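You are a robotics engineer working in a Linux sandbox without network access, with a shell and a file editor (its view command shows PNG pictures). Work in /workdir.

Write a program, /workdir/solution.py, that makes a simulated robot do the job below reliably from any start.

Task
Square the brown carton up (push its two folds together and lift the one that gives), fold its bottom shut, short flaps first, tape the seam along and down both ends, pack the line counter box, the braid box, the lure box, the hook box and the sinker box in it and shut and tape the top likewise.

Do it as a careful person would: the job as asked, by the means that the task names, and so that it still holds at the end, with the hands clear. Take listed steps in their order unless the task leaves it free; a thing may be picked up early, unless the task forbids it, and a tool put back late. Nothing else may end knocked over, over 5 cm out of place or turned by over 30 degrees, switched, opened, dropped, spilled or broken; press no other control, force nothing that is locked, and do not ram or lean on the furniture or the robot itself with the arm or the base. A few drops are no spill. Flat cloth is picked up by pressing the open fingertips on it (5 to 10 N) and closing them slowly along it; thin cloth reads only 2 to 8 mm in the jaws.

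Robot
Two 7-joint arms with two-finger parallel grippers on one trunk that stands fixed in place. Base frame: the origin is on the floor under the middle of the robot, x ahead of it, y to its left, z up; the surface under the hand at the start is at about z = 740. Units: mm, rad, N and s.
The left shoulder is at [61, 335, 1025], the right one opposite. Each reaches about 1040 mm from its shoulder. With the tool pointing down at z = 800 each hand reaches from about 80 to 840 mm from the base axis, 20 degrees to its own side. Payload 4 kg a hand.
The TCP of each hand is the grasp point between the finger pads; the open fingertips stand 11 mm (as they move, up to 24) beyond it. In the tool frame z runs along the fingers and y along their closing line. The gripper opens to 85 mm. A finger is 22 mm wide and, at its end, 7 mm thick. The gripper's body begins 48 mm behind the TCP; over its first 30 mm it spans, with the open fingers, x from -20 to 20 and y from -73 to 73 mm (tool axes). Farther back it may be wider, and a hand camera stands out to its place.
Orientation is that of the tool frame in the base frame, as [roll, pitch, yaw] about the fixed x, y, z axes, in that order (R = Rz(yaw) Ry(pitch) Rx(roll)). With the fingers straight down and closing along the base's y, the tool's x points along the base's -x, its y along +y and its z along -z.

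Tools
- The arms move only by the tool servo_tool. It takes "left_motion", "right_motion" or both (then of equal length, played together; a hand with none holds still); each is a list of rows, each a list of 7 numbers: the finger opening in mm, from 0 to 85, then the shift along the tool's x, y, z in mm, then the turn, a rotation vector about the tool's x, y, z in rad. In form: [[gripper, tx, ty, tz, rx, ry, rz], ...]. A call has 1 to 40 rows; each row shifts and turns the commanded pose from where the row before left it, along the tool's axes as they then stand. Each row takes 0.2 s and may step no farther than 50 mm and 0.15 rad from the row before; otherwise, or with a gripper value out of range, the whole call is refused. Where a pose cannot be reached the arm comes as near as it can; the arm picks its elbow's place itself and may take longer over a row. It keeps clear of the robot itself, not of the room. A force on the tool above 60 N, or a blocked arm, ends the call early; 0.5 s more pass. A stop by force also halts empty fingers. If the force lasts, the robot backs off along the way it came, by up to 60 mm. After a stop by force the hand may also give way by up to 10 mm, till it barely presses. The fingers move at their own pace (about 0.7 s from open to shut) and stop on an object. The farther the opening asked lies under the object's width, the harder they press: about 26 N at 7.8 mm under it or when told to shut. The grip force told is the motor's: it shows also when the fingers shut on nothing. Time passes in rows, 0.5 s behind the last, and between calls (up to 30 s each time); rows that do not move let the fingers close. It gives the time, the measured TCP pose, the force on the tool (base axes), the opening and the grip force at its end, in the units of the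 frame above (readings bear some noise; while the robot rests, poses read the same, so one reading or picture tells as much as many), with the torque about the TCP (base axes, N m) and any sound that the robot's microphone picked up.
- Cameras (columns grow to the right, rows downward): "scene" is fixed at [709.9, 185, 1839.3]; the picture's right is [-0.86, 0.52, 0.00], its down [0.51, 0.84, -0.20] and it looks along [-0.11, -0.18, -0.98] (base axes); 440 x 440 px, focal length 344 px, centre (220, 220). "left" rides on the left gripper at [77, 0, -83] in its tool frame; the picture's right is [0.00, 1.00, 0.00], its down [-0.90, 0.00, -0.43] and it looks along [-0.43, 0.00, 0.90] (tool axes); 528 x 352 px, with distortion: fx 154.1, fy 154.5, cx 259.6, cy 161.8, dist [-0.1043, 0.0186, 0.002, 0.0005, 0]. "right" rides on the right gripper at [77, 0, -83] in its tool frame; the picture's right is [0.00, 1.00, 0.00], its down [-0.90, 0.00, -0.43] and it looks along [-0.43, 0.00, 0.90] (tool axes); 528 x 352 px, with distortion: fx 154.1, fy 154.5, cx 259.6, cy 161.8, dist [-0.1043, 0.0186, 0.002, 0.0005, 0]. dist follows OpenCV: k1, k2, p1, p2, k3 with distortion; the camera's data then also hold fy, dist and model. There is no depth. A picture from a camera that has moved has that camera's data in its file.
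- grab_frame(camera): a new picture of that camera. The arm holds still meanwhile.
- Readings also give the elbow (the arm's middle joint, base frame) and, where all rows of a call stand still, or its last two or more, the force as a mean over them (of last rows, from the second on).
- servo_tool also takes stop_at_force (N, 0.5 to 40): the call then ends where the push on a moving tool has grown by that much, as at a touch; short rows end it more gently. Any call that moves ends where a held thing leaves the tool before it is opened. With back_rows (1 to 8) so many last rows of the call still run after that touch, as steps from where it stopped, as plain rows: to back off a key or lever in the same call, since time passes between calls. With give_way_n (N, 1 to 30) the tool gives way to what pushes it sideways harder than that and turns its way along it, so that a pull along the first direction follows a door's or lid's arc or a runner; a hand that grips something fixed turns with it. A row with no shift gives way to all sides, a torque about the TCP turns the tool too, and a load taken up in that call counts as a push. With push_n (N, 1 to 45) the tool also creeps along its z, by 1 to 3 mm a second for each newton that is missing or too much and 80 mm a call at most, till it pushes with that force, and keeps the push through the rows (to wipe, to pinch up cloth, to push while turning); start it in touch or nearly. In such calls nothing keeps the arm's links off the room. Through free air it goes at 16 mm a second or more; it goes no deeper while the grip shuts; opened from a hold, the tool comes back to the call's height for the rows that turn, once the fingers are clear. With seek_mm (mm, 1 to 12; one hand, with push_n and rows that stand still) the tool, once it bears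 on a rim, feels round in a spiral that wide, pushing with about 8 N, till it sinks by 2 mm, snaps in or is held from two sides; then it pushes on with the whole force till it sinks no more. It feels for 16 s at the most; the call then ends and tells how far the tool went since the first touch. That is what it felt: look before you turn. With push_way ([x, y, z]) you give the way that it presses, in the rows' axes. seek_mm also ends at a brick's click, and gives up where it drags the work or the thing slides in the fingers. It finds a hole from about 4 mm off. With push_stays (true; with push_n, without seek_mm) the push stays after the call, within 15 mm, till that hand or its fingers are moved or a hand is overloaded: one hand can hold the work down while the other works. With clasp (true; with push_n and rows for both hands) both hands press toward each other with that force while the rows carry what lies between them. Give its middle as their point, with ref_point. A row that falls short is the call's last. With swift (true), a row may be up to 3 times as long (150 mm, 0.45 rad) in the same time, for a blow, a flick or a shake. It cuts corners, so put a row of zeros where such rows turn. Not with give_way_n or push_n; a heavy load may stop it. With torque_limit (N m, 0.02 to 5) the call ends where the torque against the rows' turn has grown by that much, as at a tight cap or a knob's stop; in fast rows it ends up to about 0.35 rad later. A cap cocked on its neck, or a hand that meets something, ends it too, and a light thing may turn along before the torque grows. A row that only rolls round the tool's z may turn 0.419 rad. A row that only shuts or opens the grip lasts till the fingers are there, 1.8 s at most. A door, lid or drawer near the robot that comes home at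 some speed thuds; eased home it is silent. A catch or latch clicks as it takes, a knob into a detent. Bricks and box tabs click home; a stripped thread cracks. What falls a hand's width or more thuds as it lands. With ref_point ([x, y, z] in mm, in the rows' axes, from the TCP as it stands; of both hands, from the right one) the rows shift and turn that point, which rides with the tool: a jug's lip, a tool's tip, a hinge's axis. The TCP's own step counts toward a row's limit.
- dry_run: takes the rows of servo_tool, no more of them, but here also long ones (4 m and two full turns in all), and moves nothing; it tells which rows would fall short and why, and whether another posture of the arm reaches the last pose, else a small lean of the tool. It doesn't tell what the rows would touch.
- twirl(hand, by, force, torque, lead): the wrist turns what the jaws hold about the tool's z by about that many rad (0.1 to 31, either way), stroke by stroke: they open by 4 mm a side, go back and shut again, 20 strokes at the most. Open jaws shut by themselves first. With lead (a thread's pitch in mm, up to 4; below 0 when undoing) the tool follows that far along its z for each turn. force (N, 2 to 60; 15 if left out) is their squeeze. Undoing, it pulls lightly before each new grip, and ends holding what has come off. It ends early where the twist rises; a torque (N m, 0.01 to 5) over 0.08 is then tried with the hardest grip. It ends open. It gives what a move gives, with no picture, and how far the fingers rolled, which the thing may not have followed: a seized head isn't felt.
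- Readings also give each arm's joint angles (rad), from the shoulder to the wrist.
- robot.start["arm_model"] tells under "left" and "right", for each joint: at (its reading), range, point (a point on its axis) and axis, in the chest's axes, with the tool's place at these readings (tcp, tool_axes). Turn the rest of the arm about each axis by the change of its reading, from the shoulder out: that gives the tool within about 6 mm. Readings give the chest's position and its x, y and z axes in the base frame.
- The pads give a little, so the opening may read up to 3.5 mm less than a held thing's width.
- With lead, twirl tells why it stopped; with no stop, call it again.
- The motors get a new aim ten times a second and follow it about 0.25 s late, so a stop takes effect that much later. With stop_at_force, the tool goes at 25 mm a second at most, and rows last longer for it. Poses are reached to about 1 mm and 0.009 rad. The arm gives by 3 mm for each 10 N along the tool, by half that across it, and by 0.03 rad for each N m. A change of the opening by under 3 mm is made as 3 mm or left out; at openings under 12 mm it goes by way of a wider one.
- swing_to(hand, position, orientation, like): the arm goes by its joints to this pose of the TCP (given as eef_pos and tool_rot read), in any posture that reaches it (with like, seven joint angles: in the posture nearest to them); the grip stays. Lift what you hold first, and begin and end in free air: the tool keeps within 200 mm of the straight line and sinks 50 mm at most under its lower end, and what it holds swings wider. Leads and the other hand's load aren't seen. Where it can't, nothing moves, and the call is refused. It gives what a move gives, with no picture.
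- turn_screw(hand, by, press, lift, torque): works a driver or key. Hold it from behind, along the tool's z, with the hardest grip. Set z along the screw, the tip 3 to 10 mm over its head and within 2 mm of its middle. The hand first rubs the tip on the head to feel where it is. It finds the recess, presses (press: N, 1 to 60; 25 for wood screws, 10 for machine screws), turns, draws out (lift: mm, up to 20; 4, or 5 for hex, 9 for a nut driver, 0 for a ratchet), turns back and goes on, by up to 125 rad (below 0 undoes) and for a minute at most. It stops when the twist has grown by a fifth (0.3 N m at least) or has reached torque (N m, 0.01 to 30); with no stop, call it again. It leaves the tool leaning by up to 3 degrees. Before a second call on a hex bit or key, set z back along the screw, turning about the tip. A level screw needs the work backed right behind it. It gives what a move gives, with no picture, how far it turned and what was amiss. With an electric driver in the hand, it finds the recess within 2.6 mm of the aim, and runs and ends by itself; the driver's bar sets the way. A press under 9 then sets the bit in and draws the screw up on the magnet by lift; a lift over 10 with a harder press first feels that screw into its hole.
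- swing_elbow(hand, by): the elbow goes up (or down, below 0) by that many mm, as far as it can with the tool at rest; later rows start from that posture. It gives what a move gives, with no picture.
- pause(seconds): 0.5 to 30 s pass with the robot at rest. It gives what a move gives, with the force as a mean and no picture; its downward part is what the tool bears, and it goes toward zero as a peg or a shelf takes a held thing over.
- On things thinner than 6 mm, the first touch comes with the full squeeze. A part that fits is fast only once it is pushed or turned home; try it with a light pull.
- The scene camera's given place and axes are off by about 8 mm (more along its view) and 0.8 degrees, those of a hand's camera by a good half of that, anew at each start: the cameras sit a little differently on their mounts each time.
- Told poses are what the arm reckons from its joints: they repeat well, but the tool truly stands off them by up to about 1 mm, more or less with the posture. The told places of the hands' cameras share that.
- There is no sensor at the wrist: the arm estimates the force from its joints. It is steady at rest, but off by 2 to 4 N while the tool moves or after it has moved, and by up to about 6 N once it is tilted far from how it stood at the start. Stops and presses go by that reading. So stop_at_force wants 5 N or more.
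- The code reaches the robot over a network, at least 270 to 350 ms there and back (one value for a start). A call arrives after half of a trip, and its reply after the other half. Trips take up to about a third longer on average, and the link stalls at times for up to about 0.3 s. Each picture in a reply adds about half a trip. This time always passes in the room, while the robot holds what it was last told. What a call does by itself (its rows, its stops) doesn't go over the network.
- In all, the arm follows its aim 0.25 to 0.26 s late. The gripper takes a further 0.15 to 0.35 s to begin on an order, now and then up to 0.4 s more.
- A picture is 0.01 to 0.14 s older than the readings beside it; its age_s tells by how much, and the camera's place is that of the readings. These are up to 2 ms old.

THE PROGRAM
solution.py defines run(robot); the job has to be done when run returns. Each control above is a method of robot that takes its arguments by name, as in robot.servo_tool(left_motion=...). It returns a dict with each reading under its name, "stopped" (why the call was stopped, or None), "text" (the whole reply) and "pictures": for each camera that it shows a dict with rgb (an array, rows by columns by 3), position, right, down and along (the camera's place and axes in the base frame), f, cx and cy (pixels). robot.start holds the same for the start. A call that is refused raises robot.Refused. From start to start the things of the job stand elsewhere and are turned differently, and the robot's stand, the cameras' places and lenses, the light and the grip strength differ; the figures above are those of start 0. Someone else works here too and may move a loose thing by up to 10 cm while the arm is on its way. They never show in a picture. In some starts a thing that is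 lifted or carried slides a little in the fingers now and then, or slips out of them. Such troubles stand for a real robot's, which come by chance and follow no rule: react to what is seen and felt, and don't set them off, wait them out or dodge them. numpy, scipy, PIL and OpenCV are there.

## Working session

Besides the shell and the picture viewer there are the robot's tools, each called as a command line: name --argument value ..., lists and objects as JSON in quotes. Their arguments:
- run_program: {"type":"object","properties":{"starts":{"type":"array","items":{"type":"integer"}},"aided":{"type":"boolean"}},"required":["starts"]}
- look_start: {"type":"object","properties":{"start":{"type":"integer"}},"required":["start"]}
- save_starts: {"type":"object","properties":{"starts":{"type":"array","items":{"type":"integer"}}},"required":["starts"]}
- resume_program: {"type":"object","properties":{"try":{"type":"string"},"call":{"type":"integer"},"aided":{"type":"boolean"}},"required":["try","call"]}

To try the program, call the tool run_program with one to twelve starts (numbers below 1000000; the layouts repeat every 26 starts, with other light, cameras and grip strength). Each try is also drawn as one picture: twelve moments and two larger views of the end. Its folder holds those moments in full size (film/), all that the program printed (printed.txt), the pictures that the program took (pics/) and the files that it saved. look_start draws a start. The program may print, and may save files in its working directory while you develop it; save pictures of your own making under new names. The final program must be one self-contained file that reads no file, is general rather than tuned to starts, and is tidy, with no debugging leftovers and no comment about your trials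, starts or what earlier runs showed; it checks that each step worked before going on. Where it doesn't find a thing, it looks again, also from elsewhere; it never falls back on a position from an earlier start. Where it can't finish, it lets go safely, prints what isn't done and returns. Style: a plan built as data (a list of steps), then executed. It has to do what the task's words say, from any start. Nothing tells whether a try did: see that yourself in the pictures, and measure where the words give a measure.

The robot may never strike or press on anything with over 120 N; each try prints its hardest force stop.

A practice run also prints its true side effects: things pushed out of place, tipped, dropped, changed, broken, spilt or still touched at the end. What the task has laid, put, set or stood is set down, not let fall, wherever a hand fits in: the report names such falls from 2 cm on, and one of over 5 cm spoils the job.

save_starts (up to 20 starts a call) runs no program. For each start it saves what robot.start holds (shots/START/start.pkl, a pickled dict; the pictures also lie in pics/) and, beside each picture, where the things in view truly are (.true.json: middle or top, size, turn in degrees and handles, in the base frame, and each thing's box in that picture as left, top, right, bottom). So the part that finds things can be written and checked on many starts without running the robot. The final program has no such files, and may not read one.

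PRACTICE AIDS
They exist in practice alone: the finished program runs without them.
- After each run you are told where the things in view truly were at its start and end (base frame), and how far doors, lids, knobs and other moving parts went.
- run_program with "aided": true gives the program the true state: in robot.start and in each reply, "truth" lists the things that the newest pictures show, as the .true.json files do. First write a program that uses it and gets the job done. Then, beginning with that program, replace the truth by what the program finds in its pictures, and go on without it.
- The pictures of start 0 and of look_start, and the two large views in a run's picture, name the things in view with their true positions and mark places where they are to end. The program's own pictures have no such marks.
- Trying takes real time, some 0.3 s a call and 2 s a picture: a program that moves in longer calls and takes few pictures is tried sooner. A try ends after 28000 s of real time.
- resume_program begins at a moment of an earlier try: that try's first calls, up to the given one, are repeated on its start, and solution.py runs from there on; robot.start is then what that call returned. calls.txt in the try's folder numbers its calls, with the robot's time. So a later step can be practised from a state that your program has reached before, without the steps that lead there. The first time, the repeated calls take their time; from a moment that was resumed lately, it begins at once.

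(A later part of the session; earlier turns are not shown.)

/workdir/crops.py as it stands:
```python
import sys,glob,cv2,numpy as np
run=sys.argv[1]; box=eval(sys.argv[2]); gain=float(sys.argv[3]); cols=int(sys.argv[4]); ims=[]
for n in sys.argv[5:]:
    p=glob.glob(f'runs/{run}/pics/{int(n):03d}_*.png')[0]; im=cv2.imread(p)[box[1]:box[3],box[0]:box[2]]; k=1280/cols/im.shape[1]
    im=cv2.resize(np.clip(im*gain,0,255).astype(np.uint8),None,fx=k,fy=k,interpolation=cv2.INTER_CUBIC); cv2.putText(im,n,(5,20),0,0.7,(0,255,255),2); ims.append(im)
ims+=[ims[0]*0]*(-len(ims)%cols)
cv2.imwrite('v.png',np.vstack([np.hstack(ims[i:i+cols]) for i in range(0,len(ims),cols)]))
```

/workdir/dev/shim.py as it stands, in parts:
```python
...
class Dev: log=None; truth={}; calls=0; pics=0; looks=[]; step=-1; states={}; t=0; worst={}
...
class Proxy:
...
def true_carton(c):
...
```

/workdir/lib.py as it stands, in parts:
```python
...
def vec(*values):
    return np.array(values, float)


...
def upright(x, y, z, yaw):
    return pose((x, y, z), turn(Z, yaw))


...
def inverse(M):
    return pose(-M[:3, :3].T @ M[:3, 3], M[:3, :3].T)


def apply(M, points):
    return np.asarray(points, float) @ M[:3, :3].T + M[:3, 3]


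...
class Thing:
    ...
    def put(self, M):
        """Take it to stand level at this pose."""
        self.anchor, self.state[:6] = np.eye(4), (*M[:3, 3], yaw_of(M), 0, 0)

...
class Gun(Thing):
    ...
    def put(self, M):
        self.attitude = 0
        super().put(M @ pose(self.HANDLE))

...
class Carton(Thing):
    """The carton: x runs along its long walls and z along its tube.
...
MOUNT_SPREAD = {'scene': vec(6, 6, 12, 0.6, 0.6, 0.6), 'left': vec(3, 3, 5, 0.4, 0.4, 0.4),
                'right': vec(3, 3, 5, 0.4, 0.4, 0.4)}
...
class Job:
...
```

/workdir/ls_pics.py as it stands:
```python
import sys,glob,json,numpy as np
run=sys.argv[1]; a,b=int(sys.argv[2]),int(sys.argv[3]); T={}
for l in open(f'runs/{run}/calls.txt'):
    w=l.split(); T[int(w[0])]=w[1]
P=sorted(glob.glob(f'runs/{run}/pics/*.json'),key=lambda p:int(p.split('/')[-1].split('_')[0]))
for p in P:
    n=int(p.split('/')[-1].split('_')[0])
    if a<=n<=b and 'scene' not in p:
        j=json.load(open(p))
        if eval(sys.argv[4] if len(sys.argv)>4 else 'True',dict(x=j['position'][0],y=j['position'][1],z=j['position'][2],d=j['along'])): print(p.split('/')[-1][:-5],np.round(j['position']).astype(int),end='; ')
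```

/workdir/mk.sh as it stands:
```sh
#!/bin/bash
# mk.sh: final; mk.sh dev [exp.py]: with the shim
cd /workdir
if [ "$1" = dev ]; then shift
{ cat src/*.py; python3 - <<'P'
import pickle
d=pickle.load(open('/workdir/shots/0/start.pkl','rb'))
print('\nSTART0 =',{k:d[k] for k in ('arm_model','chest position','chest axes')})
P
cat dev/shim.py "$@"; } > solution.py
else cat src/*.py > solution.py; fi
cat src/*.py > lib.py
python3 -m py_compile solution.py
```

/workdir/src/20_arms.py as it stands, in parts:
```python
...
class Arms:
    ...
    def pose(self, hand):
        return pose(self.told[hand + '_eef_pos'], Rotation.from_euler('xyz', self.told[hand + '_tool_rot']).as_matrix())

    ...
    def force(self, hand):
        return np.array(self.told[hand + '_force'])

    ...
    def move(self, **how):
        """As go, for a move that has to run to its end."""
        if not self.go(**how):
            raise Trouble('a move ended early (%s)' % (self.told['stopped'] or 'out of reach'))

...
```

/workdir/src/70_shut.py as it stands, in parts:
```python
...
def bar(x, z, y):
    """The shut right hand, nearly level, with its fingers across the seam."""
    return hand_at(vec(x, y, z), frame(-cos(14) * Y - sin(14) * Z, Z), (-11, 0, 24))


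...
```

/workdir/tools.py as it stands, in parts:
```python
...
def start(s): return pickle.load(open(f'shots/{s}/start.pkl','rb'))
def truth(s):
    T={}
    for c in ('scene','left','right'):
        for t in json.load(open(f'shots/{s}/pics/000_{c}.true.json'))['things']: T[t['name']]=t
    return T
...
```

View /workdir/v.png

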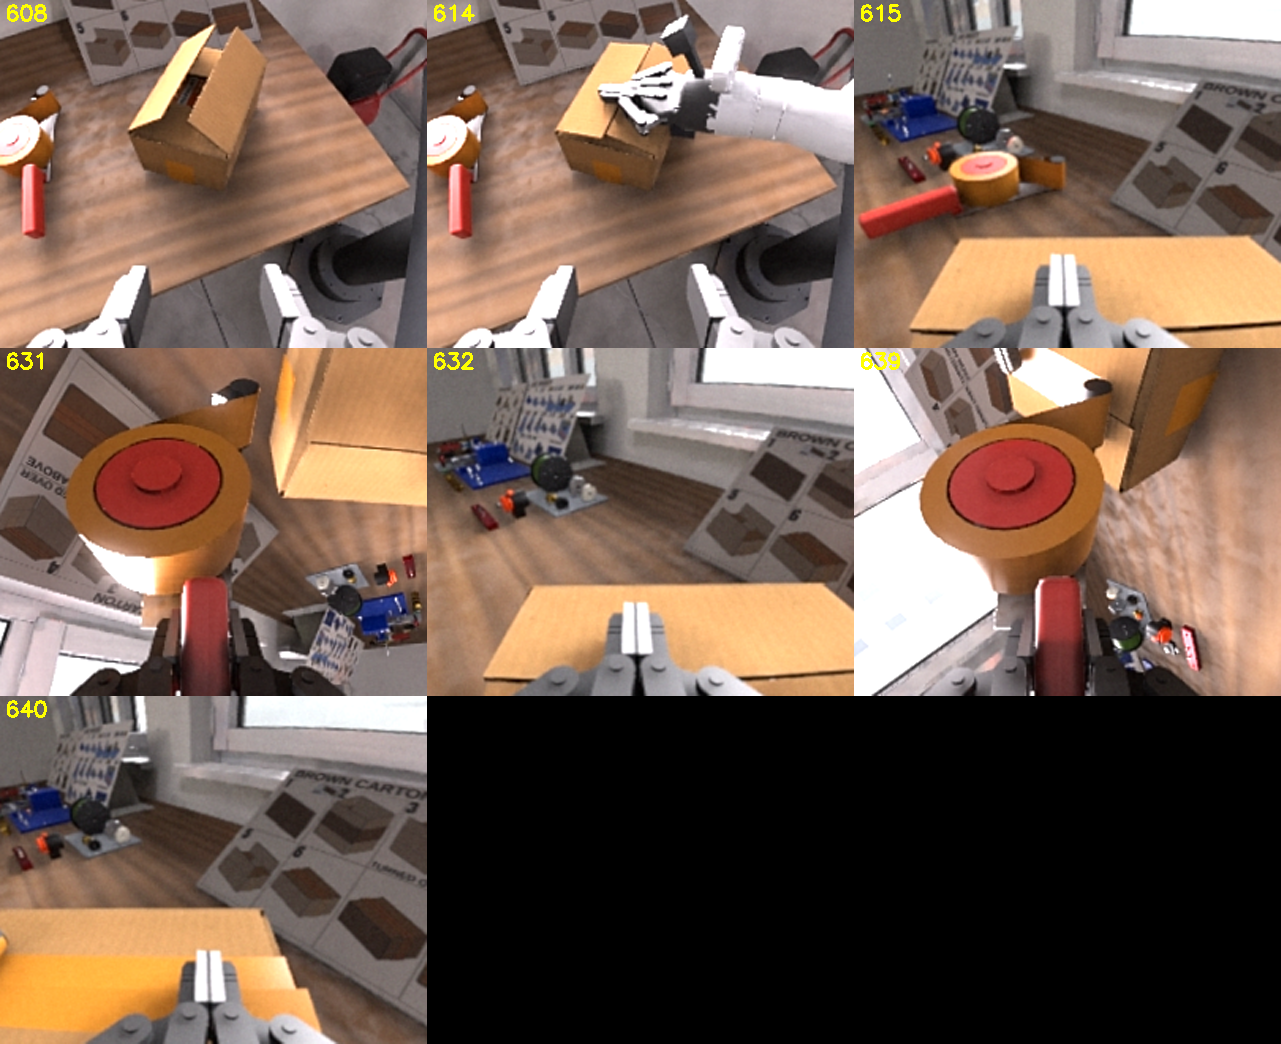

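```bash
cd /workdir && cat dev/shim.py | head -120; python crops.py 080_start2102 "(130,20,400,240)" 1.5 3 538 544 545 608 614 615; python ls_pics.py 080_start2102 531 546; grep -n "def fold_long_flaps" -B32 -A45 src/70_shut.py
```

```text
# ================= dev shim
import pickle, base64, time, traceback
np.set_printoptions(precision=1, suppress=True, linewidth=200, sign=' ')
FIRST, LAST, STATE, OVERRIDE = 0, 99, None, False
class Dev: log=None; truth={}; calls=0; pics=0; looks=[]; step=-1; states={}; t=0; worst={}
def LOG(*a): print(*a, file=Dev.log, flush=True)
def I(v): return ' '.join('%.0f' % x for x in np.ravel(v))
class Proxy:
    def __init__(s, r):
        s._r=r; s.Refused=r.Refused; s.start=dict(r.start)
        if 'left_eef_pos' not in s.start: s.start=dict(r.pause(seconds=0.5)); Dev.calls+=1
        for k in START0: s.start.setdefault(k, START0[k])
        if STATE: s.start['pictures']={c:dict(rgb=np.full((20,20,3),99,np.uint8)) for c in MOUNT_SPREAD}
    def __getattr__(s, n):
        f=getattr(s._r, n)
        def g(**k):
            Dev.calls+=1
            try: r=f(**k)
            except s.Refused as e:
                Dev.calls-=1; LOG(Dev.calls, n, 'REFUSED', str(e)[:60], I(k.get('position',[])), I(100*np.array(k.get('like',[])))); raise
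            if n=='grab_frame':
                r['pictures'][k['camera']]['number']=Dev.pics; Dev.pics+=1
                Dev.truth.update({t['name'].replace('brown carton ',''): t for t in r.get('truth', [])})
            elif n=='dry_run':
                if 'would fall short: row' in r['text']: LOG(Dev.calls,'dry', re.search(r'would fall short: (.{0,70})', r['text']).group(1))
            else:
                Dev.t=r['time_s']; hs=[h for h in HANDS if h+'_motion' in k or k.get('hand')==h] or HANDS
                fr=traceback.extract_stack(); who=[x for x in fr if x.name not in ('g','go','move','grip','travel','glide','swing','wait','stand_by','roll','squeeze')][-1]
                x=[l for l in r['text'].split('\n') if 'heard' in l or 'out of reach' in l]
                LOG(Dev.calls, '%.0fs'%r['time_s'], n[:5], who.name, *['%s %s F %s g%.1f'%(h[0].upper(), I(r[h+'_eef_pos']), I(r[h+'_force']), r[h+'_grip_width'])+(' q[%s]'%I(100*np.array(r[h+'_joint angles']))) for h in hs], ('LIKE '+I(100*(np.array(r[k['hand']+'_joint angles'])-k['like']))+' elbow %.0f'%Dev.job.arms.chain[k['hand']].forward(k['like'])[1][3,2]) if n=='swing_to' and np.abs(np.array(r[k['hand']+'_joint angles'])-k['like']).max()>0.25 else '', ('STOP %d '%len(k.get(hs[0]+'_motion',[]))+r['stopped'][:60]) if r['stopped'] else '', *[l[:110] for l in x])
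            return r
        return g
def model_points(al):
    a = np.radians(al); w = vec(-np.cos(a), 0, np.sin(a)); o = vec(np.sin(a), 0, np.cos(a)); P = {}
    for nm, c, h in (('front', vec(110, 0, -2), 51), ('back', vec(110, 0, 2) + 150 * w, 51), ('right', 75 * w - 2 * o, 47), ('left', vec(220, 0, 0) + 75 * w + 2 * o, 47)):
        P[nm + ' bottom flap'] = c + h * Y; P[nm + ' top flap'] = c - h * Y
    P['right wall'] = vec(0, 0, 0); P['back wall'] = 150 * w; P['left wall'] = 150 * w + 220 * X
    return P, w
def true_carton(c):
    t=Dev.truth; al=[t[k]['now'] if k!='back wall' else 180-t[k]['now'] for k in t if k.endswith('wall')]
    al=al[0] if al else getattr(Dev,'al',90); Dev.al=al
    P,w=model_points(al); ks=[k for k in P if k in t]
    if len(ks)<3: return None
    A,B=np.array([P[k] for k in ks]),np.array([t[k]['pivot'] for k in ks])
    u,sv,vt=np.linalg.svd((B-B.mean(0)).T@(A-A.mean(0))); R=u@np.diag([1,1,np.linalg.det(u@vt)])@vt
    if sv[1]<500: return None
    F=pose(B.mean(0)-R@A.mean(0),R); s=c.state.copy()
    if c.lying:
        M=F@pose((35,0,0)); s[[0,1,3,6]]=M[0,3],M[1,3],yaw_of(M),al
        return s, np.degrees(np.arccos(min(1,R[2,2])))
    K=F@pose(P['left wall']/2); x=K[:3,0]*np.sign(K[:3,0]@c.place()[:3,0]); W=upright(*K[:3,3],np.degrees(np.arctan2(x[1],x[0])))
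    d=W[:3,:3].T@R@w; d*=np.sign(d[1]); s[:7]=*W[:3,3],yaw_of(W),0,0,np.degrees(np.arctan2(d[1],d[0]))
    for k in ks:
        if k.endswith('flap'):
            p=apply(inverse(W),t[k]['pivot']); side=(0 if p[0]>0 else 2) if abs(p[0])>90 else (1 if p[1]>0 else 3)
            s[(7 if p[2]>0 else 11)+side]=t[k]['now']
    return s, np.degrees(np.arccos(min(1,abs(R[2,1]))))
def snapshot(job): return pickle.dumps({'v2':1}|{k:(v.__dict__ if isinstance(v,Thing) else {n:b.__dict__ for n,b in v.items()} if k=='boxes' else [b.name for b in v] if k=='packed' else {h:b.name for h,b in v.items()} if k=='held' else v) for k,v in job.__dict__.items() if k not in ('robot','arms')})
def restore(job, data):
    d=pickle.loads(data); job.carton.__dict__.update(d.pop('carton')); job.gun.__dict__.update(d.pop('gun'))
    g=job.gun
    if not d.pop('v2',0) and not g.attitude:
        if np.allclose(g.anchor,np.eye(4)): g.put(Thing.place(g))
        else: g.hold(Thing.place(g))
    for n,b in d.pop('boxes').items(): job.boxes[n].__dict__.update({k:v for k,v in b.items() if k!='paint'})
    all_={t.name:t for t in (job.carton,job.gun,*job.boxes.values())}
    job.packed=[all_[n] for n in d.pop('packed')]; job.held={h:all_[n] for h,n in d.pop('held').items()}; job.__dict__.update(d)
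_take,_sc,_sight,_glimpse,_inside=Job.take,Job.sight_carton,Job.sight,Job.glimpse,see_inside
def take(job,*cameras,**kw):
    Dev.truth={}; n=Dev.pics; V=_take(job,*cameras,**kw); arms=job.arms.body('left')+job.arms.body('right')
    for i,v in enumerate(V): v.meta=(v.camera,n+i,arms)
    Dev.looks.append(dict(kind='take',step=Dev.step,views=[v.meta for v in V],job=snapshot(job),truth=dict(Dev.truth),gain=kw.get('gain',1))); Dev.last=V
    return V
def sight_carton(job,views,unknown):
    c=job.carton; rec=Dev.looks[-1]; rec.update(kind='carton',unknown=unknown); t0=time.process_time(); ok=_sc(job,views,unknown); t=true_carton(c)
    msg='  SEE carton #%d %s %.0fs a%.2f  %s | %s'%(len(Dev.looks)-1,'' if ok else 'FAIL',time.process_time()-t0,agreement(c,views)[0],I(c.state[[0,1,3]]),I(c.state[6:11]))
    if t:
        rec['true']=t[0]; e=c.state-t[0]; e[:2]=e[:2]@turn(Z,c.state[3])[:2,:2]; big=max(np.abs(e[:2]).max()/5,abs(e[3])/2.5,abs(e[6])/5,np.abs(e[7:11]).max()/9)
        msg+=' err %s | %s tilt %.0f %s'%(e[[0,1,3]],I(e[6:11]),t[1],'BAD' if big>1 else '')
        if OVERRIDE and (big>1 or not ok): c.state[:]=t[0]; ok=True; print('bad carton look',len(Dev.looks)-1,'step',Dev.step)
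    LOG(msg); return ok
def thing_error(b):
    t=Dev.truth.get(b.name,Dev.truth.get('red '+b.name))
    if t and isinstance(b,Gun): return np.r_[(apply(b.place(),[(-125,-30,0)])[0]-t['handles'][0])@b.place()[:3,:3],(b.state[3]-t['yaw']+180)%360-180,t['tilt']]
    if not t or not isinstance(b,Box): return None
    M=b.place(); return np.r_[(M[:3,3]-t['centre'])@M[:3,:3],(yaw_of(M)-t['yaw']+90)%180-90,t.get('tilt',0)]
def sight(job,thing,views):
    Dev.looks[-1].update(kind='thing',name=thing.name); t0=time.process_time(); ok=_sight(job,thing,views); e=thing_error(thing)
    LOG('  SEE %s #%d %s %.0fs a%s %s'%(thing.name+(' att%d'%thing.attitude if thing.fallen or thing.attitude else ''),len(Dev.looks)-1,'' if ok else 'FAIL',time.process_time()-t0,I(100*np.array(agreement(thing,views,job.things(thing,*job.packed)))),thing.state[[0,1,3]]),'' if e is None else 'err %s'%e)
    if OVERRIDE and e is not None and (not ok or np.abs(e[[0,1,3]]).max()>5):
        t=Dev.truth[thing.name]; thing.put(upright(*t['centre'],t['yaw'])); ok=True; print('bad box look',len(Dev.looks)-1)
    return ok
def glimpse(job,hand):
    r=_glimpse(job,hand); th=job.held[hand]; Dev.looks[-1].update(kind='held',hand=hand); t=Dev.truth.get(th.name)
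    LOG('  SEE held #%d'%(len(Dev.looks)-1),th.name,r,I(100*np.array(agreement(th,Dev.last))),t and apply(inverse(job.arms.pose(hand)@job.grasp[hand]),t['centre']))
    return r
def see_inside(job,box,hand):
    r=_inside(job,box,hand); Dev.looks[-1].update(kind='inside',name=box.name); e=thing_error(box)
    LOG('  SEE inside #%d'%(len(Dev.looks)-1),box.name,r,I(100*np.array(agreement(box,Dev.last,job.carton.blocks()))),'at',I(apply(inverse(job.carton.middle()),box.place()[:3,3])),'%.0f'%((box.state[3]-job.carton.state[3]+90)%180-90),'err',e)
    return r
Job.take,Job.sight_carton,Job.sight,Job.glimpse=take,sight_carton,sight,glimpse
def after_step(job):
    if Dev.step==0:
        Dev.truth={k:v for l in Dev.looks for k,v in l['truth'].items()}; t=true_carton(job.carton)
        LOG('  mounts',*[np.round(m,1) for m in job.mounts.values()]); LOG('  gun',job.gun.state[[0,1,3]])
        if t: LOG('  flat err',(job.carton.state-t[0])[[0,1,3]],*[(b.name[:2],None if thing_error(b) is None else thing_error(b)[[0,1,3]]) for b in job.boxes.values()])
def extra(job): pass
def logged(step):
    def f(*a):
        try: return step(*a)
        except Exception as e: LOG('  TROUBLE',repr(e),[x.name for x in traceback.extract_tb(e.__traceback__)]); raise
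    return f
def run(robot):
    Dev.log=open('log.txt','w'); job=Job(Proxy(robot)); Dev.job=job
    if STATE:
        st=pickle.loads(base64.b64decode(STATE)); restore(job,st['job']); job.arms.opening=st['opening']; job.arms.aim=st['aim'] or job.arms.aim; job.arms.load=st['load']; job.first_glimpse=getattr(job,'first_glimpse',{}); Dev.calls+=st['calls']
        job.arms.chain={h:Chain(st['model'],h) for h in HANDS}; model=st['model']
    else: model={k:job.robot.start[k] for k in START0}
    try:
531_left [680 206 992]; 532_right [ 612  -40 1062]; 536_left [ 505  390 1122]; 537_right [ 612  -40 1062]; 544_left [ 505  390 1123]; 545_right [575 128 954]; 52-    x, _, z = apply(inverse(job.carton.middle()), outline(blocks, 25)).T
53-    inward, down = 112 - side * x, 43 - z
54-    return np.min(90 + np.degrees(np.arctan2(down, inward)), where=np.hypot(inward, down) < Carton.FLAP + 3, initial=135)
55-
56-
57-def fold_short_flaps(job):
58-    """Bend both short flaps well past the level, so that they spring back to near it."""
59-    arms, carton = job.arms, job.carton
60-    arms.opening.update(left=0, right=0)
61-    W = job.see_carton()
62-    overbent = {hand: farthest_fold(job, SIDE[hand], job.contents()) for hand in HANDS}
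63-    for _ in range(2 * TRIES):
64-        first = {'left': carton.flaps[0], 'right': carton.flaps[2]}
65-        if sin(carton.flaps[::2]).mean() > 0.9:
66-            return
67-
68-        def stroke(hand):
69-            return [W @ short_finger(hand, folded) for folded in np.linspace(first[hand], overbent[hand], 12)]
70-
71-        job.bring_both({hand: [W @ short_finger(hand, first[hand], 25)] + stroke(hand) for hand in HANDS})
72-        before, W = W, job.see_carton()
73-        if max(apart(before, W)) > 12:
74-            continue
75-        arms.move(**{hand: stroke(hand) for hand in HANDS}, speed=40)
76-        arms.wait(20)
77-        arms.move(**{hand: [W @ short_finger(hand, folded, 3) for folded in (overbent[hand] - 12, 95, 80)]
78-                     + [W @ raised(short_finger(hand, 70, 3), 85)] for hand in HANDS}, speed=60)
79-        carton.flaps[::2] = 78
80-        W = job.see_carton({7: (-8, 96), 9: (-8, 96)})
81-    raise Trouble('the short flaps do not stay down')
82-
83-
84:def fold_long_flaps(job):
85-    """Fold both long flaps and keep them shut for a while, so that they stay half shut.
86-
87-    The short flaps stand up a little and would bar the first long one, so the left hand holds them down meanwhile.
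88-    """
89-    arms, carton = job.arms, job.carton
90-    W = job.see_carton()
91-    for _ in range(2 * TRIES):
92-        near, far = carton.flaps[1::2]
93-        if min(near, far) > 46:
94-            return
95-        lean = job.least_lean('left', lambda lean: [W @ on_short_flaps(112, lean)], (0, 4, 7, 10))
96-        hold = far < 20
97-
98-        def near_stroke():
99-            return [W @ near_flap_finger(folded) for folded in np.linspace(near, 97, 12)]
100-
101-        arms.opening.update(left=85, right=0)
102-        if hold:
103-            arms.travel('left', [W @ on_short_flaps(off, lean) for off in (112, 0)])
104-        arms.travel('right', [W @ near_flap_finger(near, 25)] + near_stroke())
105-        before, W = W, job.see_carton()
106-        if max(apart(before, W)) > 12:
107-            continue
108-        if hold:
109-            gap = pose(Carton.FLAP * (sin(carton.flaps[2]) - sin(carton.flaps[0])) / 2 * X)
110-            arms.move(left=[W @ gap @ on_short_flaps(off, lean) for off in (70, 45)] + [W @ on_short_flaps(0, lean)],
111-                      speed=50, rest=1)
112-        arms.move(right=near_stroke(), speed=30, rest=1)
113-        if hold:
114-            arms.move(left=W @ on_short_flaps(112, lean))
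115-        carton.flaps[:3] = 90
116-        W = job.see_carton({8: (-8, 92)})
117-        if carton.flaps[1] < 70:
118-            arms.move(right=raised(arms.aim['right'], 100))
119-            carton.flaps[1] = 30
120-            W = job.see_carton({8: (-8, 92)}, HANDS)
121-            continue
122-        lean = job.least_lean('left', lambda lean: [W @ raised(far_flap_finger(0, 15, lean), 30)], (0, 5, 10, 15))
123-        stroke = [W @ far_flap_finger(far, 12, lean)] + [W @ far_flap_finger(a, 0, lean) for a in np.linspace(far, 93, 9)]
124-        arms.opening['left'] = 0
125-        arms.travel('left', [raised(stroke[0], 40)] + stroke)
126-        arms.move(right=raised(arms.aim['right'], -7), speed=20)      # pins the carton to the table
127-        arms.move(left=stroke, speed=30)
128-        arms.wait(45)
129-        arms.move(left=[W @ far_flap_finger(a, 3, lean) for a in (80, 65, 50, 38)] + [W @ raised(far_flap_finger(38, 3, lean), 50)],Traceback (most recent call last):
  File "/workdir/crops.py", line 4, in <module>
    p=glob.glob(f'runs/{run}/pics/{int(n):03d}_*.png')[0]; im=cv2.imread(p)[box[1]:box[3],box[0]:box[2]]; k=1280/cols/im.shape[1]
      ~~~~~~~~~~~~~~~~~~~~~~~~~~~~~~~~~~~~~~~~~~~~~~~~^^^
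IndexError: list index out of range
```

```bash
cd /workdir && sed -n 129,140p src/70_shut.py; sed -n 1,37p src/70_shut.py; cat > dev/roof.py <<'E'
def run(robot):
    Dev.log=open('log.txt','w'); job=Job(Proxy(robot)); Dev.job=job; arms=job.arms; r=job.robot
    for c in MOUNT_SPREAD: r.grab_frame(camera=c)
    c=Carton(); c.lying=False; c.put(upright(600,100,792,92)); s,tilt=true_carton(c); W=upright(*s[:4]); print(s)
    arms.opening.update(right=0)
    def show(tag):
        Dev.truth={}; r.grab_frame(camera='left')
        print(tag,'tip',apply(inverse(W)@arms.pose('right'),vec(-11,0,24)),'F',arms.force('right')@W[:3,:3],{k[:2]:t['now'] for k,t in sorted(Dev.truth.items()) if 'top flap' in k})
    show('start'); x,y,z=apply(inverse(W)@arms.pose('right'),vec(-11,0,24))
    for z in (95,80,70,62,56,50,44):
        arms.move(right=W@bar(x,z,y),speed=40,rest=1); show(z)
E
./mk.sh dev dev/roof.py
```

```text
        arms.move(left=[W @ far_flap_finger(a, 3, lean) for a in (80, 65, 50, 38)] + [W @ raised(far_flap_finger(38, 3, lean), 50)],
                  right=[W @ near_flap_finger(a, 5) for a in (80, 65, 50, 38)] + [W @ near_flap_finger(38, 50)], speed=50)
        carton.flaps[:] = 87, 50, 87, 50
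        W = job.see_carton({8: (-8, 92), 10: (-8, 92)})
    raise Trouble('the long flaps do not fold')


# ---------------------------------------------------------------- the tape gun

GUN_GRASP = pose((-95, -30, 5), frame(vec(sin(52), 0, -cos(52)), Z))
ROLL_GRASP = upright(0, 0, 0, -70) @ pose(42 * Y, frame(-Y, X))
HANDLE_END = vec(-178, -30, 6)


# ---------------------------------------------------------------- folding the flaps
# Poses are in the standing carton's frame: x along the seam to the robot's left, y towards the robot.

def on_flap(out, folded, along_flap):
    """A place on the outer face of the flap on this side, and that face's normal."""
    hinge = 112 * out + 47 * Z if abs(out[0]) > 0.5 else 77 * out + 51 * Z
    normal = cos(folded) * out + sin(folded) * Z
    return hinge + along_flap * (cos(folded) * Z - sin(folded) * out) + 2 * normal, normal


def short_finger(hand, folded, off=0):
    out, lean = SIDE[hand] * X, np.interp(folded, (0, 90, 135), (40, 25, 15))
    place, normal = on_flap(out, folded, 60)
    return hand_on(place + off * normal, normal, frame(-sin(lean) * out - cos(lean) * Z, out))


def near_flap_finger(folded, off=0):
    """The right hand bears on the flap's edge at first: a level push would slide the light carton away."""
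    R = turn(Y, -25) @ turn(X, -25) @ frame(-Z, -Y)
    if folded < 60:
        return hand_at(on_flap(Y, folded, Carton.FLAP)[0] - 55 * X, R, (0, 0, tip(0) + off))
    place, normal = on_flap(Y, folded, 64)
    return hand_on(place + off * normal - 55 * X, normal, R)


def far_flap_finger(folded, off=0, lean=0):
    place, normal = on_flap(-Y, folded, 60)
    return hand_on(place + off * normal - 10 * X, normal, turn(X, -lean) @ frame(-sin(35) * X - cos(35) * Z, X))


def on_short_flaps(off, lean):
    """The open left hand by the far wall, with a fingertip on each short flap."""
    return hand_at(vec(0, -45, 30), turn(X, -lean) @ turn(Y, 6) @ frame(-Z, -Y), (0, 0, tip(85) + off))
```

resume_program --try "080_start2102" --call 580 --aided true

```text
start 2102: the program crashed; ended at 1309 s after 0 calls; force stops 0; side effects: none; picture: runs/081_start2102/film.png
truly, at the start (base frame, mm): line counter box middle [597.0, -157.0, 760.0], turned 7.0 degrees; brown carton inside top [687.0, 236.0, 818.0], turned -152.0 degrees; braid box middle [462.0, -132.0, 758.0], turned -17.0 degrees; lure box middle [442.0, -25.0, 754.0], turned -134.0 degrees; hook box middle [391.0, 9.0, 752.0], turned -125.0 degrees; sinker box middle [375.0, 111.0, 754.0], turned 88.0 degrees; brown carton back bottom flap middle [534.0, 205.0, 751.0], turned to 0.0 degrees (shut 90.0, open 0.0); brown carton right bottom flap middle [505.0, 185.0, 744.0], turned to -0.0 degrees (shut 90.0, open 0.0); brown carton front bottom flap middle [667.0, 275.0, 742.0], turned to 0.0 degrees (shut 90.0, open 0.0); brown carton left bottom flap middle [699.0, 288.0, 748.0], turned to 0.0 degrees (shut 90.0, open 0.0); brown carton back wall middle [576.0, 126.0, 751.0],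 turned to 178.0 degrees (shut 90.0, open 0.0); brown carton right wall middle [545.0, 110.0, 744.0], turned to 2.0 degrees (shut 90.0, open 0.0); brown carton left wall middle [739.0, 213.0, 748.0], turned to 2.0 degrees (shut 90.0, open 0.0); brown carton back top flap middle [618.0, 48.0, 751.0], turned to 0.0 degrees (shut 90.0, open 0.0); brown carton front top flap middle [750.0, 118.0, 742.0], turned to 0.0 degrees (shut 90.0, open 0.0); brown carton left top flap middle [779.0, 138.0, 748.0], turned to 0.0 degrees (shut 90.0, open 0.0)
truly, at the end (base frame, mm): brown carton middle [710.0, 98.0, 792.0], turned -87.0 degrees; line counter box middle [685.0, 45.0, 767.0], turned 93.0 degrees; brown carton inside top [633.0, 94.0, 748.0], turned -87.0 degrees; braid box middle [680.0, 143.0, 765.0], turned -87.0 degrees; lure box middle [607.0, 55.0, 761.0], turned -85.0 degrees; hook box middle [608.0, 150.0, 759.0], turned -87.0 degrees; sinker box middle [610.0, 90.0, 787.0], turned 94.0 degrees; brown carton front top flap middle [680.0, 96.0, 866.0], turned to 53.0 degrees (shut 90.0, open 0.0); brown carton back top flap middle [587.0, 85.0, 866.0], turned to 52.8 degrees (shut 90.0, open 0.0); brown carton left top flap middle [631.0, 164.0, 840.0], turned to 88.7 degrees (shut 90.0, open 0.0); brown carton right top flap middle [636.0, 17.0, 840.0], turned to 88.7 degrees (shut 90.0, open 0.0); brown carton left wall middle [627.0, 202.0, 792.0], turned to 87.6 degrees (shut 90.0, open 0.0); brown carton back wall middle [557.0, 83.0, 792.0], turned to 92.4 degrees (shut 90.0, open 0.0); brown carton left bottom flap middle [631.0, 164.0, 745.0], turned to 89.7 degrees (shut 90.0, open 0.0); brown carton front bottom flap middle [672.0, 96.0, 742.0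], turned to 90.0 degrees (shut 90.0, open 0.0); brown carton back bottom flap middle [595.0, 85.0, 742.0], turned to 90.0 degrees (shut 90.0, open 0.0)
truly, parts that move: brown carton back bottom flap turns from 90 (shut) to 0 (open) degrees: 0 at the start, -2.4 to 90.3 on the way, 90 at the end; brown carton right bottom flap turns from 90 (shut) to 0 (open) degrees: -0 at the start, -0 to 131.4 on the way, 89.7 at the end; brown carton front bottom flap turns from 90 (shut) to 0 (open) degrees: 0 at the start, 0 to 90.5 on the way, 90 at the end; brown carton left bottom flap turns from 90 (shut) to 0 (open) degrees: 0 at the start, 0 to 131.4 on the way, 89.7 at the end; brown carton back wall turns from 90 (shut) to 0 (open) degrees: 178 at the start, 45 to 178 on the way, 92.4 at the end; brown carton right wall turns from 90 (shut) to 0 (open) degrees: 2 at the start, 2 to 135 on the way, 87.6 at the end; brown carton left wall turns from 90 (shut) to 0 (open) degrees: 2 at the start, 2 to 135 on the way, 87.6 at the end; brown carton back top flap turns from 90 (shut) to 0 (open) degrees: 0 at the start, -4.4 to 90.6 on the way, 52.8 at the end
Traceback (most recent call last):
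  File "solution.py", line 2443, in run
    Dev.log=open('log.txt','w'); job=Job(Proxy(robot)); Dev.job=job; arms=job.arms; r=job.robot
                                     ~~~^^^^^^^^^^^^^^
  File "solution.py", line 998, in __init__
    self.casts = {camera: colour_cast(robot.start['pictures'][camera]) for camera in MOUNT_SPREAD}
                                      ~~~~~~~~~~~~~~~~~~~~~~~^^^^^^^^
KeyError: 'scene'
```

```bash
cd /workdir && sed -i '1i STATE=1' dev/roof.py && ./mk.sh dev dev/roof.py
```

```text
(no output)
```

resume_program --try "080_start2102" --call 580 --aided true

```text
start 2102: the program ran to its end; ended at 1324 s after 18 calls; force stops 0; side effects: pc carton back top is still touched; pc carton front top is still touched; picture: runs/082_start2102/film.png
truly, at the start (base frame, mm): line counter box middle [597.0, -157.0, 760.0], turned 7.0 degrees; brown carton inside top [687.0, 236.0, 818.0], turned -152.0 degrees; braid box middle [462.0, -132.0, 758.0], turned -17.0 degrees; lure box middle [442.0, -25.0, 754.0], turned -134.0 degrees; hook box middle [391.0, 9.0, 752.0], turned -125.0 degrees; sinker box middle [375.0, 111.0, 754.0], turned 88.0 degrees; brown carton back bottom flap middle [534.0, 205.0, 751.0], turned to 0.0 degrees (shut 90.0, open 0.0); brown carton right bottom flap middle [505.0, 185.0, 744.0], turned to -0.0 degrees (shut 90.0, open 0.0); brown carton front bottom flap middle [667.0, 275.0, 742.0], turned to 0.0 degrees (shut 90.0, open 0.0); brown carton left bottom flap middle [699.0, 288.0, 748.0], turned to 0.0 degrees (shut 90.0, open 0.0); brown carton back wall middle [576.0, 126.0, 751.0], turned to 178.0 degrees (shut 90.0, open 0.0); brown carton right wall middle [545.0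, 110.0, 744.0], turned to 2.0 degrees (shut 90.0, open 0.0); brown carton left wall middle [739.0, 213.0, 748.0], turned to 2.0 degrees (shut 90.0, open 0.0); brown carton back top flap middle [618.0, 48.0, 751.0], turned to 0.0 degrees (shut 90.0, open 0.0); brown carton front top flap middle [750.0, 118.0, 742.0], turned to 0.0 degrees (shut 90.0, open 0.0); brown carton left top flap middle [779.0, 138.0, 748.0], turned to 0.0 degrees (shut 90.0, open 0.0)
truly, at the end (base frame, mm): brown carton middle [710.0, 98.0, 792.0], turned -87.0 degrees; brown carton left top flap middle [631.0, 164.0, 839.0], turned to 89.8 degrees (shut 90.0, open 0.0); brown carton front top flap middle [672.0, 96.0, 843.0], turned to 90.1 degrees (shut 90.0, open 0.0); brown carton back top flap middle [595.0, 85.0, 846.0], turned to 84.9 degrees (shut 90.0, open 0.0); brown carton left wall middle [627.0, 202.0, 792.0], turned to 87.6 degrees (shut 90.0, open 0.0); brown carton right top flap middle [636.0, 17.0, 839.0], turned to 89.8 degrees (shut 90.0, open 0.0); brown carton back wall middle [557.0, 83.0, 792.0], turned to 92.4 degrees (shut 90.0, open 0.0); brown carton right wall middle [640.0, -21.0, 792.0], turned to 87.6 degrees (shut 90.0, open 0.0); red tape gun middle [909.0, 290.0, 769.0], turned -52.0 degrees; carton leaflet middle [869.0, -190.0, 825.0], turned -135.0 degrees
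truly, parts that move: brown carton back bottom flap turns from 90 (shut) to 0 (open) degrees: 0 at the start, 0 to 0 on the way, 0 at the end; brown carton right bottom flap turns from 90 (shut) to 0 (open) degrees: -0 at the start, -0 to -0 on the way, -0 at the end; brown carton front bottom flap turns from 90 (shut) to 0 (open) degrees: 0 at the start, 0 to 0 on the way, 0 at the end; brown carton left bottom flap turns from 90 (shut) to 0 (open) degrees: 0 at the start, 0 to 0 on the way, 0 at the end; brown carton back wall turns from 90 (shut) to 0 (open) degrees: 178 at the start, 92.4 to 178 on the way, 92.4 at the end; brown carton right wall turns from 90 (shut) to 0 (open) degrees: 2 at the start, 2 to 87.6 on the way, 87.6 at the end; brown carton left wall turns from 90 (shut) to 0 (open) degrees: 2 at the start, 2 to 87.6 on the way, 87.6 at the end; brown carton back top flap turns from 90 (shut) to 0 (open) degrees: 0 at the start, 0 to 84.9 on the way, 84.9 at the end
[ 633.5   90.6  792.    93.2    0.     0.    92.4   88.7   52.8   88.7   53.     0.     0.     0.     0. ]
start tip [ 38.8 -26.3 131. ] F [-1.   5.6  7.4] {'ba': 52.8, 'fr': 53.0, 'le': 88.7, 'ri': 88.7}
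95 tip [ 38.  -26.1  95.2] F [ 0.2  3.6  7.7] {'ba': 52.7, 'fr': 53.2, 'le': 88.7, 'ri': 88.7}
80 tip [ 37.9 -26.7  82.6] F [ 0.7  4.4  9.4] {'ba': 59.5, 'fr': 62.9, 'le': 89.0, 'ri': 88.9}
70 tip [ 37.7 -28.   73.6] F [-0.2  3.9 11.9] {'ba': 66.4, 'fr': 69.4, 'le': 89.1, 'ri': 89.1}
62 tip [ 37.7 -27.9  66. ] F [  0.4   3.   10.4] {'ba': 73.2, 'fr': 75.0, 'le': 89.3, 'ri': 89.3}
56 tip [ 37.6 -28.2  62.3] F [-0.5  4.8 14.2] {'ba': 76.5, 'fr': 78.6, 'le': 89.4, 'ri': 89.4}
50 tip [ 38.  -28.   56.9] F [-1.   7.4 16.4] {'ba': 81.1, 'fr': 84.8, 'le': 89.6, 'ri': 89.5}
44 tip [ 37.8 -28.1  52.1] F [  0.2   5.8  14.3] {'ba': 84.9, 'fr': 90.1, 'le': 89.8, 'ri': 89.8}
```

```bash
cd /workdir && tail -3 runs/082_start2102/log.txt; cat > dev/roof2.py <<'E'
STATE=1
def run(robot):
    Dev.log=open('log.txt','w'); job=Job(Proxy(robot)); Dev.job=job; arms=job.arms; r=job.robot
    for c in MOUNT_SPREAD: p=r.grab_frame(camera=c); print(c,p['pictures'][c]['position'])
    c=Carton(); c.lying=False; c.put(upright(600,100,792,92)); s,tilt=true_carton(c); W=upright(*s[:4]); print(s,tilt)
    print('tip',apply(inverse(W)@arms.pose('right'),vec(-11,0,24)),'F',arms.force('right')@W[:3,:3], 'z axis',(inverse(W)@arms.pose('right'))[:3,2]*100, robot.start['text'][:600])
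E
./mk.sh dev dev/roof2.py
```

```text
13 1320s servo run R 639 129 871 F -5 -1 14 g0.0 q[90 110 -18 155 -105 -119 52]  
15 1322s servo run R 639 129 865 F -7 -1 16 g0.0 q[90 112 -18 154 -105 -120 52]  
17 1324s servo run R 639 129 860 F -6 -0 14 g0.0 q[91 113 -17 154 -104 -120 50]  
```

resume_program --try "080_start2102" --call 581 --aided true

```text
start 2102: the program ran to its end; ended at 1313 s after 3 calls; force stops 0; side effects: pc carton back top is still touched; pc carton front top is still touched; picture: runs/083_start2102/film.png
truly, at the start (base frame, mm): line counter box middle [597.0, -157.0, 760.0], turned 7.0 degrees; brown carton inside top [687.0, 236.0, 818.0], turned -152.0 degrees; braid box middle [462.0, -132.0, 758.0], turned -17.0 degrees; lure box middle [442.0, -25.0, 754.0], turned -134.0 degrees; hook box middle [391.0, 9.0, 752.0], turned -125.0 degrees; sinker box middle [375.0, 111.0, 754.0], turned 88.0 degrees; brown carton back bottom flap middle [534.0, 205.0, 751.0], turned to 0.0 degrees (shut 90.0, open 0.0); brown carton right bottom flap middle [505.0, 185.0, 744.0], turned to -0.0 degrees (shut 90.0, open 0.0); brown carton front bottom flap middle [667.0, 275.0, 742.0], turned to 0.0 degrees (shut 90.0, open 0.0); brown carton left bottom flap middle [699.0, 288.0, 748.0], turned to 0.0 degrees (shut 90.0, open 0.0); brown carton back wall middle [576.0, 126.0, 751.0], turned to 178.0 degrees (shut 90.0, open 0.0); brown carton right wall middle [545.0, 110.0, 744.0], turned to 2.0 degrees (shut 90.0, open 0.0); brown carton left wall middle [739.0, 213.0, 748.0], turned to 2.0 degrees (shut 90.0, open 0.0); brown carton back top flap middle [618.0, 48.0, 751.0], turned to 0.0 degrees (shut 90.0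, open 0.0); brown carton front top flap middle [750.0, 118.0, 742.0], turned to 0.0 degrees (shut 90.0, open 0.0); brown carton left top flap middle [779.0, 138.0, 748.0], turned to 0.0 degrees (shut 90.0, open 0.0)
truly, at the end (base frame, mm): brown carton middle [710.0, 98.0, 792.0], turned -87.0 degrees; brown carton left top flap middle [631.0, 164.0, 839.0], turned to 89.5 degrees (shut 90.0, open 0.0); brown carton front top flap middle [672.0, 96.0, 849.0], turned to 81.1 degrees (shut 90.0, open 0.0); brown carton back top flap middle [594.0, 85.0, 851.0], turned to 78.7 degrees (shut 90.0, open 0.0); brown carton left wall middle [627.0, 202.0, 792.0], turned to 87.6 degrees (shut 90.0, open 0.0); brown carton right top flap middle [636.0, 17.0, 840.0], turned to 89.4 degrees (shut 90.0, open 0.0); brown carton back wall middle [557.0, 83.0, 792.0], turned to 92.4 degrees (shut 90.0, open 0.0); brown carton right wall middle [640.0, -21.0, 792.0], turned to 87.6 degrees (shut 90.0, open 0.0); red tape gun middle [909.0, 290.0, 769.0], turned -52.0 degrees; carton leaflet middle [869.0, -190.0, 825.0], turned -135.0 degrees
truly, parts that move: brown carton back bottom flap turns from 90 (shut) to 0 (open) degrees: 0 at the start, 0 to 0 on the way, 0 at the end; brown carton right bottom flap turns from 90 (shut) to 0 (open) degrees: -0 at the start, -0 to -0 on the way, -0 at the end; brown carton front bottom flap turns from 90 (shut) to 0 (open) degrees: 0 at the start, 0 to 0 on the way, 0 at the end; brown carton left bottom flap turns from 90 (shut) to 0 (open) degrees: 0 at the start, 0 to 0 on the way, 0 at the end; brown carton back wall turns from 90 (shut) to 0 (open) degrees: 178 at the start, 92.4 to 178 on the way, 92.4 at the end; brown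 carton right wall turns from 90 (shut) to 0 (open) degrees: 2 at the start, 2 to 87.6 on the way, 87.6 at the end; brown carton left wall turns from 90 (shut) to 0 (open) degrees: 2 at the start, 2 to 87.6 on the way, 87.6 at the end; brown carton back top flap turns from 90 (shut) to 0 (open) degrees: 0 at the start, 0 to 78.7 on the way, 78.7 at the end
scene [ 904.4 -127.9 1820.9]
left [  503.6   387.2  1121.1]
right [ 576.2  126.2  961.3]
[ 633.5   90.6  792.    93.2    0.     0.    92.4   89.5   78.7   89.4   81.1    0.     0.     0.     0. ] 0.018968797611418575
tip [ 38.9 -30.   59.6] F [-2.5  5.4 12.6] z axis [ -0.9 -97.5 -22.2] time_s: 1311.4
left_eef_pos: [505.3, 384.2, 1008.9]
left_tool_rot: [3.14, -0.78, -1.159]
left_force: [-1.2, 0.1, -1.0]
left_moment: [-0.09, -0.03, 0.04]
left_grip_width: 60.5
left_gripper_force: 0.1
left_joint angles: [-1.292, 0.723, -1.124, 1.702, -0.164, 0.997, 1.562]
left_elbow: [127.0, 595.9, 1344.0]
right_eef_pos: [640.4, 130.0, 867.7]
right_tool_rot: [-3.086, -1.347, -0.011]
right_force: [-5.3, -2.8, 12.6]
right_moment: [-0.01, 0.59, 0.35]
right_grip_width: 0.0
right_gripper_force: 26.0
right_joint angles: [0.908, 1.121, -0.173, 1.536, -1.049, -1.204, 0.503]
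right_elbow: [297.8, -35.1, 1
```

```bash
cd /workdir && sed -n 160,182p src/20_arms.py; sed -n 203,275p src/20_arms.py; sed -n 325,400p src/20_arms.py
```

```text
        self.load = dict.fromkeys(HANDS, ())      # blocks in the tool frame of what each hand carries
        self.least_width = dict.fromkeys(HANDS, 0)
        self.margin = 25                          # how far a way through free air keeps off things

    def pose(self, hand):
        return pose(self.told[hand + '_eef_pos'], Rotation.from_euler('xyz', self.told[hand + '_tool_rot']).as_matrix())

    def joints(self, hand):
        return np.array(self.told[hand + '_joint angles'])

    def force(self, hand):
        return np.array(self.told[hand + '_force'])

    def width(self, hand):
        return self.told[hand + '_grip_width']

    def heard(self, sound):
        """Whether this was the last sound of the last call."""
        return bool(re.search(r'heard:.*%s\W*$' % sound, self.told['text'], re.MULTILINE))

    def body(self, hand, posture=None):
        """Blocks that hold the arm and its hand, as they stand or in another posture."""
        M, joints, _ = self.chain[hand].forward(self.joints(hand) if posture is None else posture)
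    def wait(self, seconds):
        for left in np.arange(seconds, 0, -30):
            self.note(self.robot.pause(seconds=float(min(left, 30))))

    def stopped_idly(self, hands):
        """Whether the last call ended only because a pushing finger lost touch or a joint fell behind."""
        why = self.told['stopped'] or ''
        unloaded = all(np.linalg.norm(self.force(hand)) < 12 for hand in hands)
        return 'left the tool' in why or ('blocked' in why and unloaded)

    def rows(self, hand, poses):
        steps = [inverse(A) @ B for A, B in zip([self.aim[hand]] + poses, poses)]
        return [[float(v) for v in (self.opening[hand], *S[:3, 3], *to_rotvec(S[:3, :3]))] for S in steps]

    def go(self, speed=150, spin=34, rest=0, guard=None, **ways):
        """Lead the named hands through poses together, at mm/s and degrees/s.  False if it ended early."""
        ways = {hand: way if isinstance(way, list) else [way] for hand, way in ways.items()}
        plan = {hand: [self.aim[hand]] for hand in ways}
        for k in range(max(map(len, ways.values()))):
            legs = {hand: (plan[hand][-1], way[min(k, len(way) - 1)]) for hand, way in ways.items()}
            count = max(in_steps(*leg, speed / 5, spin / 5) for leg in legs.values())
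            for hand, leg in legs.items():
                plan[hand] += [between(*leg, (i + 1) / count) for i in range(count)]
        plan = {hand: poses[1:] + poses[-1:] * rest for hand, poses in plan.items()}
        options = {'stop_at_force': guard} if guard else {}
        stops = 0
        while all(plan.values()):
            reply = self.robot.servo_tool(**{hand + '_motion': self.rows(hand, poses[:40]) for hand, poses in plan.items()},
                                          **options)
            if self.note(reply, **{hand: poses[:40][-1] for hand, poses in plan.items()}):
                plan = {hand: poses[40:] for hand, poses in plan.items()}
            elif stops < 4 and self.stopped_idly(plan):
                stops, row = stops + 1, max(0, int(re.search(r'row (\d+)', reply['stopped']).group(1)) - 1)
                plan = {hand: [between(self.aim[hand], poses[row], s) for s in (0.2, 0.4, 0.6, 0.8)] + poses[row:]
                        for hand, poses in plan.items()}
            else:
                return False
        return True

    def move(self, **how):
        """As go, for a move that has to run to its end."""
        if not self.go(**how):
            raise Trouble('a move ended early (%s)' % (self.told['stopped'] or 'out of reach'))

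    def grip(self, **openings):
        self.opening.update(openings)
        self.go(rest=4, **{hand: self.aim[hand] for hand in openings})

    def reaches(self, hand, path):
        """Whether the robot itself can follow a path from its present posture."""
        poses = [self.aim[hand]] + path
        legs = [i + 1 for i in range(len(path))]
        length = np.cumsum([apart(poses[i - 1], poses[i]) for i in legs], axis=0)
        count = min(40, int(((length[:, 0] < 3900) & (length[:, 1] < 700)).sum()))
        reply = self.robot.dry_run(**{hand + '_motion': self.rows(hand, path[:count])})
        return 'would fall short: row' not in reply['text']

    def clear(self, hand, track):
        """Whether arm, hand and load keep off everything in these postures; near the ends less room will do."""
        other, chain = OTHER[hand], self.chain[hand]
        blocks = self.obstacles() + self.body(other) + [(self.pose(other) @ M, half) for M, half in self.load[other]]
        shape = np.vstack([hand_points(self.opening[hand]), outline(self.load[hand], 4)])
        points = np.array([np.vstack([chain.links(q), apply(chain.forward(q)[0], shape)]) for q in track])
        room = distances(points.reshape(-1, 3), blocks).reshape(len(track), -1)
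        room = np.minimum(room[:, :11].min(axis=1) - 48, room[:, 11:].min(axis=1))
        needs = [min(room[end] - 3, room[end] / 2) + np.linalg.norm(points[:, 11] - points[end, 11], axis=1) / 5
                 for end in (0, -1)]
        return room[-1] > -5 and (room >= np.minimum(np.minimum(*needs), self.margin)).all()

    def roomy(self, hand, poses):
        """The first of these poses that is within reach and well off everything, or the nearest to that."""
        blocks, shape = self.obstacles() + self.body(OTHER[hand]), hand_points(self.opening[hand])
        return max(poses, key=lambda M: min(self.chain[hand].spare_reach(M), 5,
            lead = chain.follow([start] + via + [goal], self.joints(hand))
            if lead is None or not self.clear(hand, lead):
                continue
            rest = chain.follow([*path, *later], lead[-1])
            if rest is not None and chain.ease(rest, taken) > ease and self.reaches(hand, via + path):
                return self.go(**{hand: via + [goal]}, speed=220, spin=40)
        return False

    def swing(self, hand, path, goals):
        """Go to the start of a path by the joints, into one of these marked postures.

        On the way the arm may be raised by some share towards a pose in which the hand is high above everything.
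        Postures with a joint near its end are left out, for the robot may take another one in their stead.
        """
        chain, now = self.chain[hand], self.joints(hand)
        room = max(self.margin, 12) / 100
        goals = [q for _, q in goals if np.delete(np.minimum(q - chain.low, chain.high - q), 3).min() > room]
        for goal, lift in itertools.product(goals[:3], (0, 0.5, 1)):
            high = [q + lift * (vec(0, 0.3, 0, 1.3, 0, 0, 0) - q) * (0, 1, 0, 1, 0, 0, 0) for q in (now, goal)]
            legs = [leg for a, b in zip([now] + high, high + [goal]) for leg in chain.legs(a, b)]
            if not self.clear(hand, np.concatenate(legs)):
                continue
            for leg in legs:
                M = path[0] if leg is legs[-1] else chain.forward(leg[-1])[0]
                try:
                    reply = self.robot.swing_to(hand=hand, position=M[:3, 3].tolist(), like=leg[-1].tolist(),
                                                orientation=Rotation.from_matrix(M[:3, :3]).as_euler('xyz').tolist())
                except self.robot.Refused:
                    break
                if not self.note(reply, **{hand: M}) or np.abs(self.joints(hand) - leg[-1]).max() > 0.6:
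                    return False
            else:
                return self.reaches(hand, path)
            if leg is not legs[0]:
                return False
        return False
```

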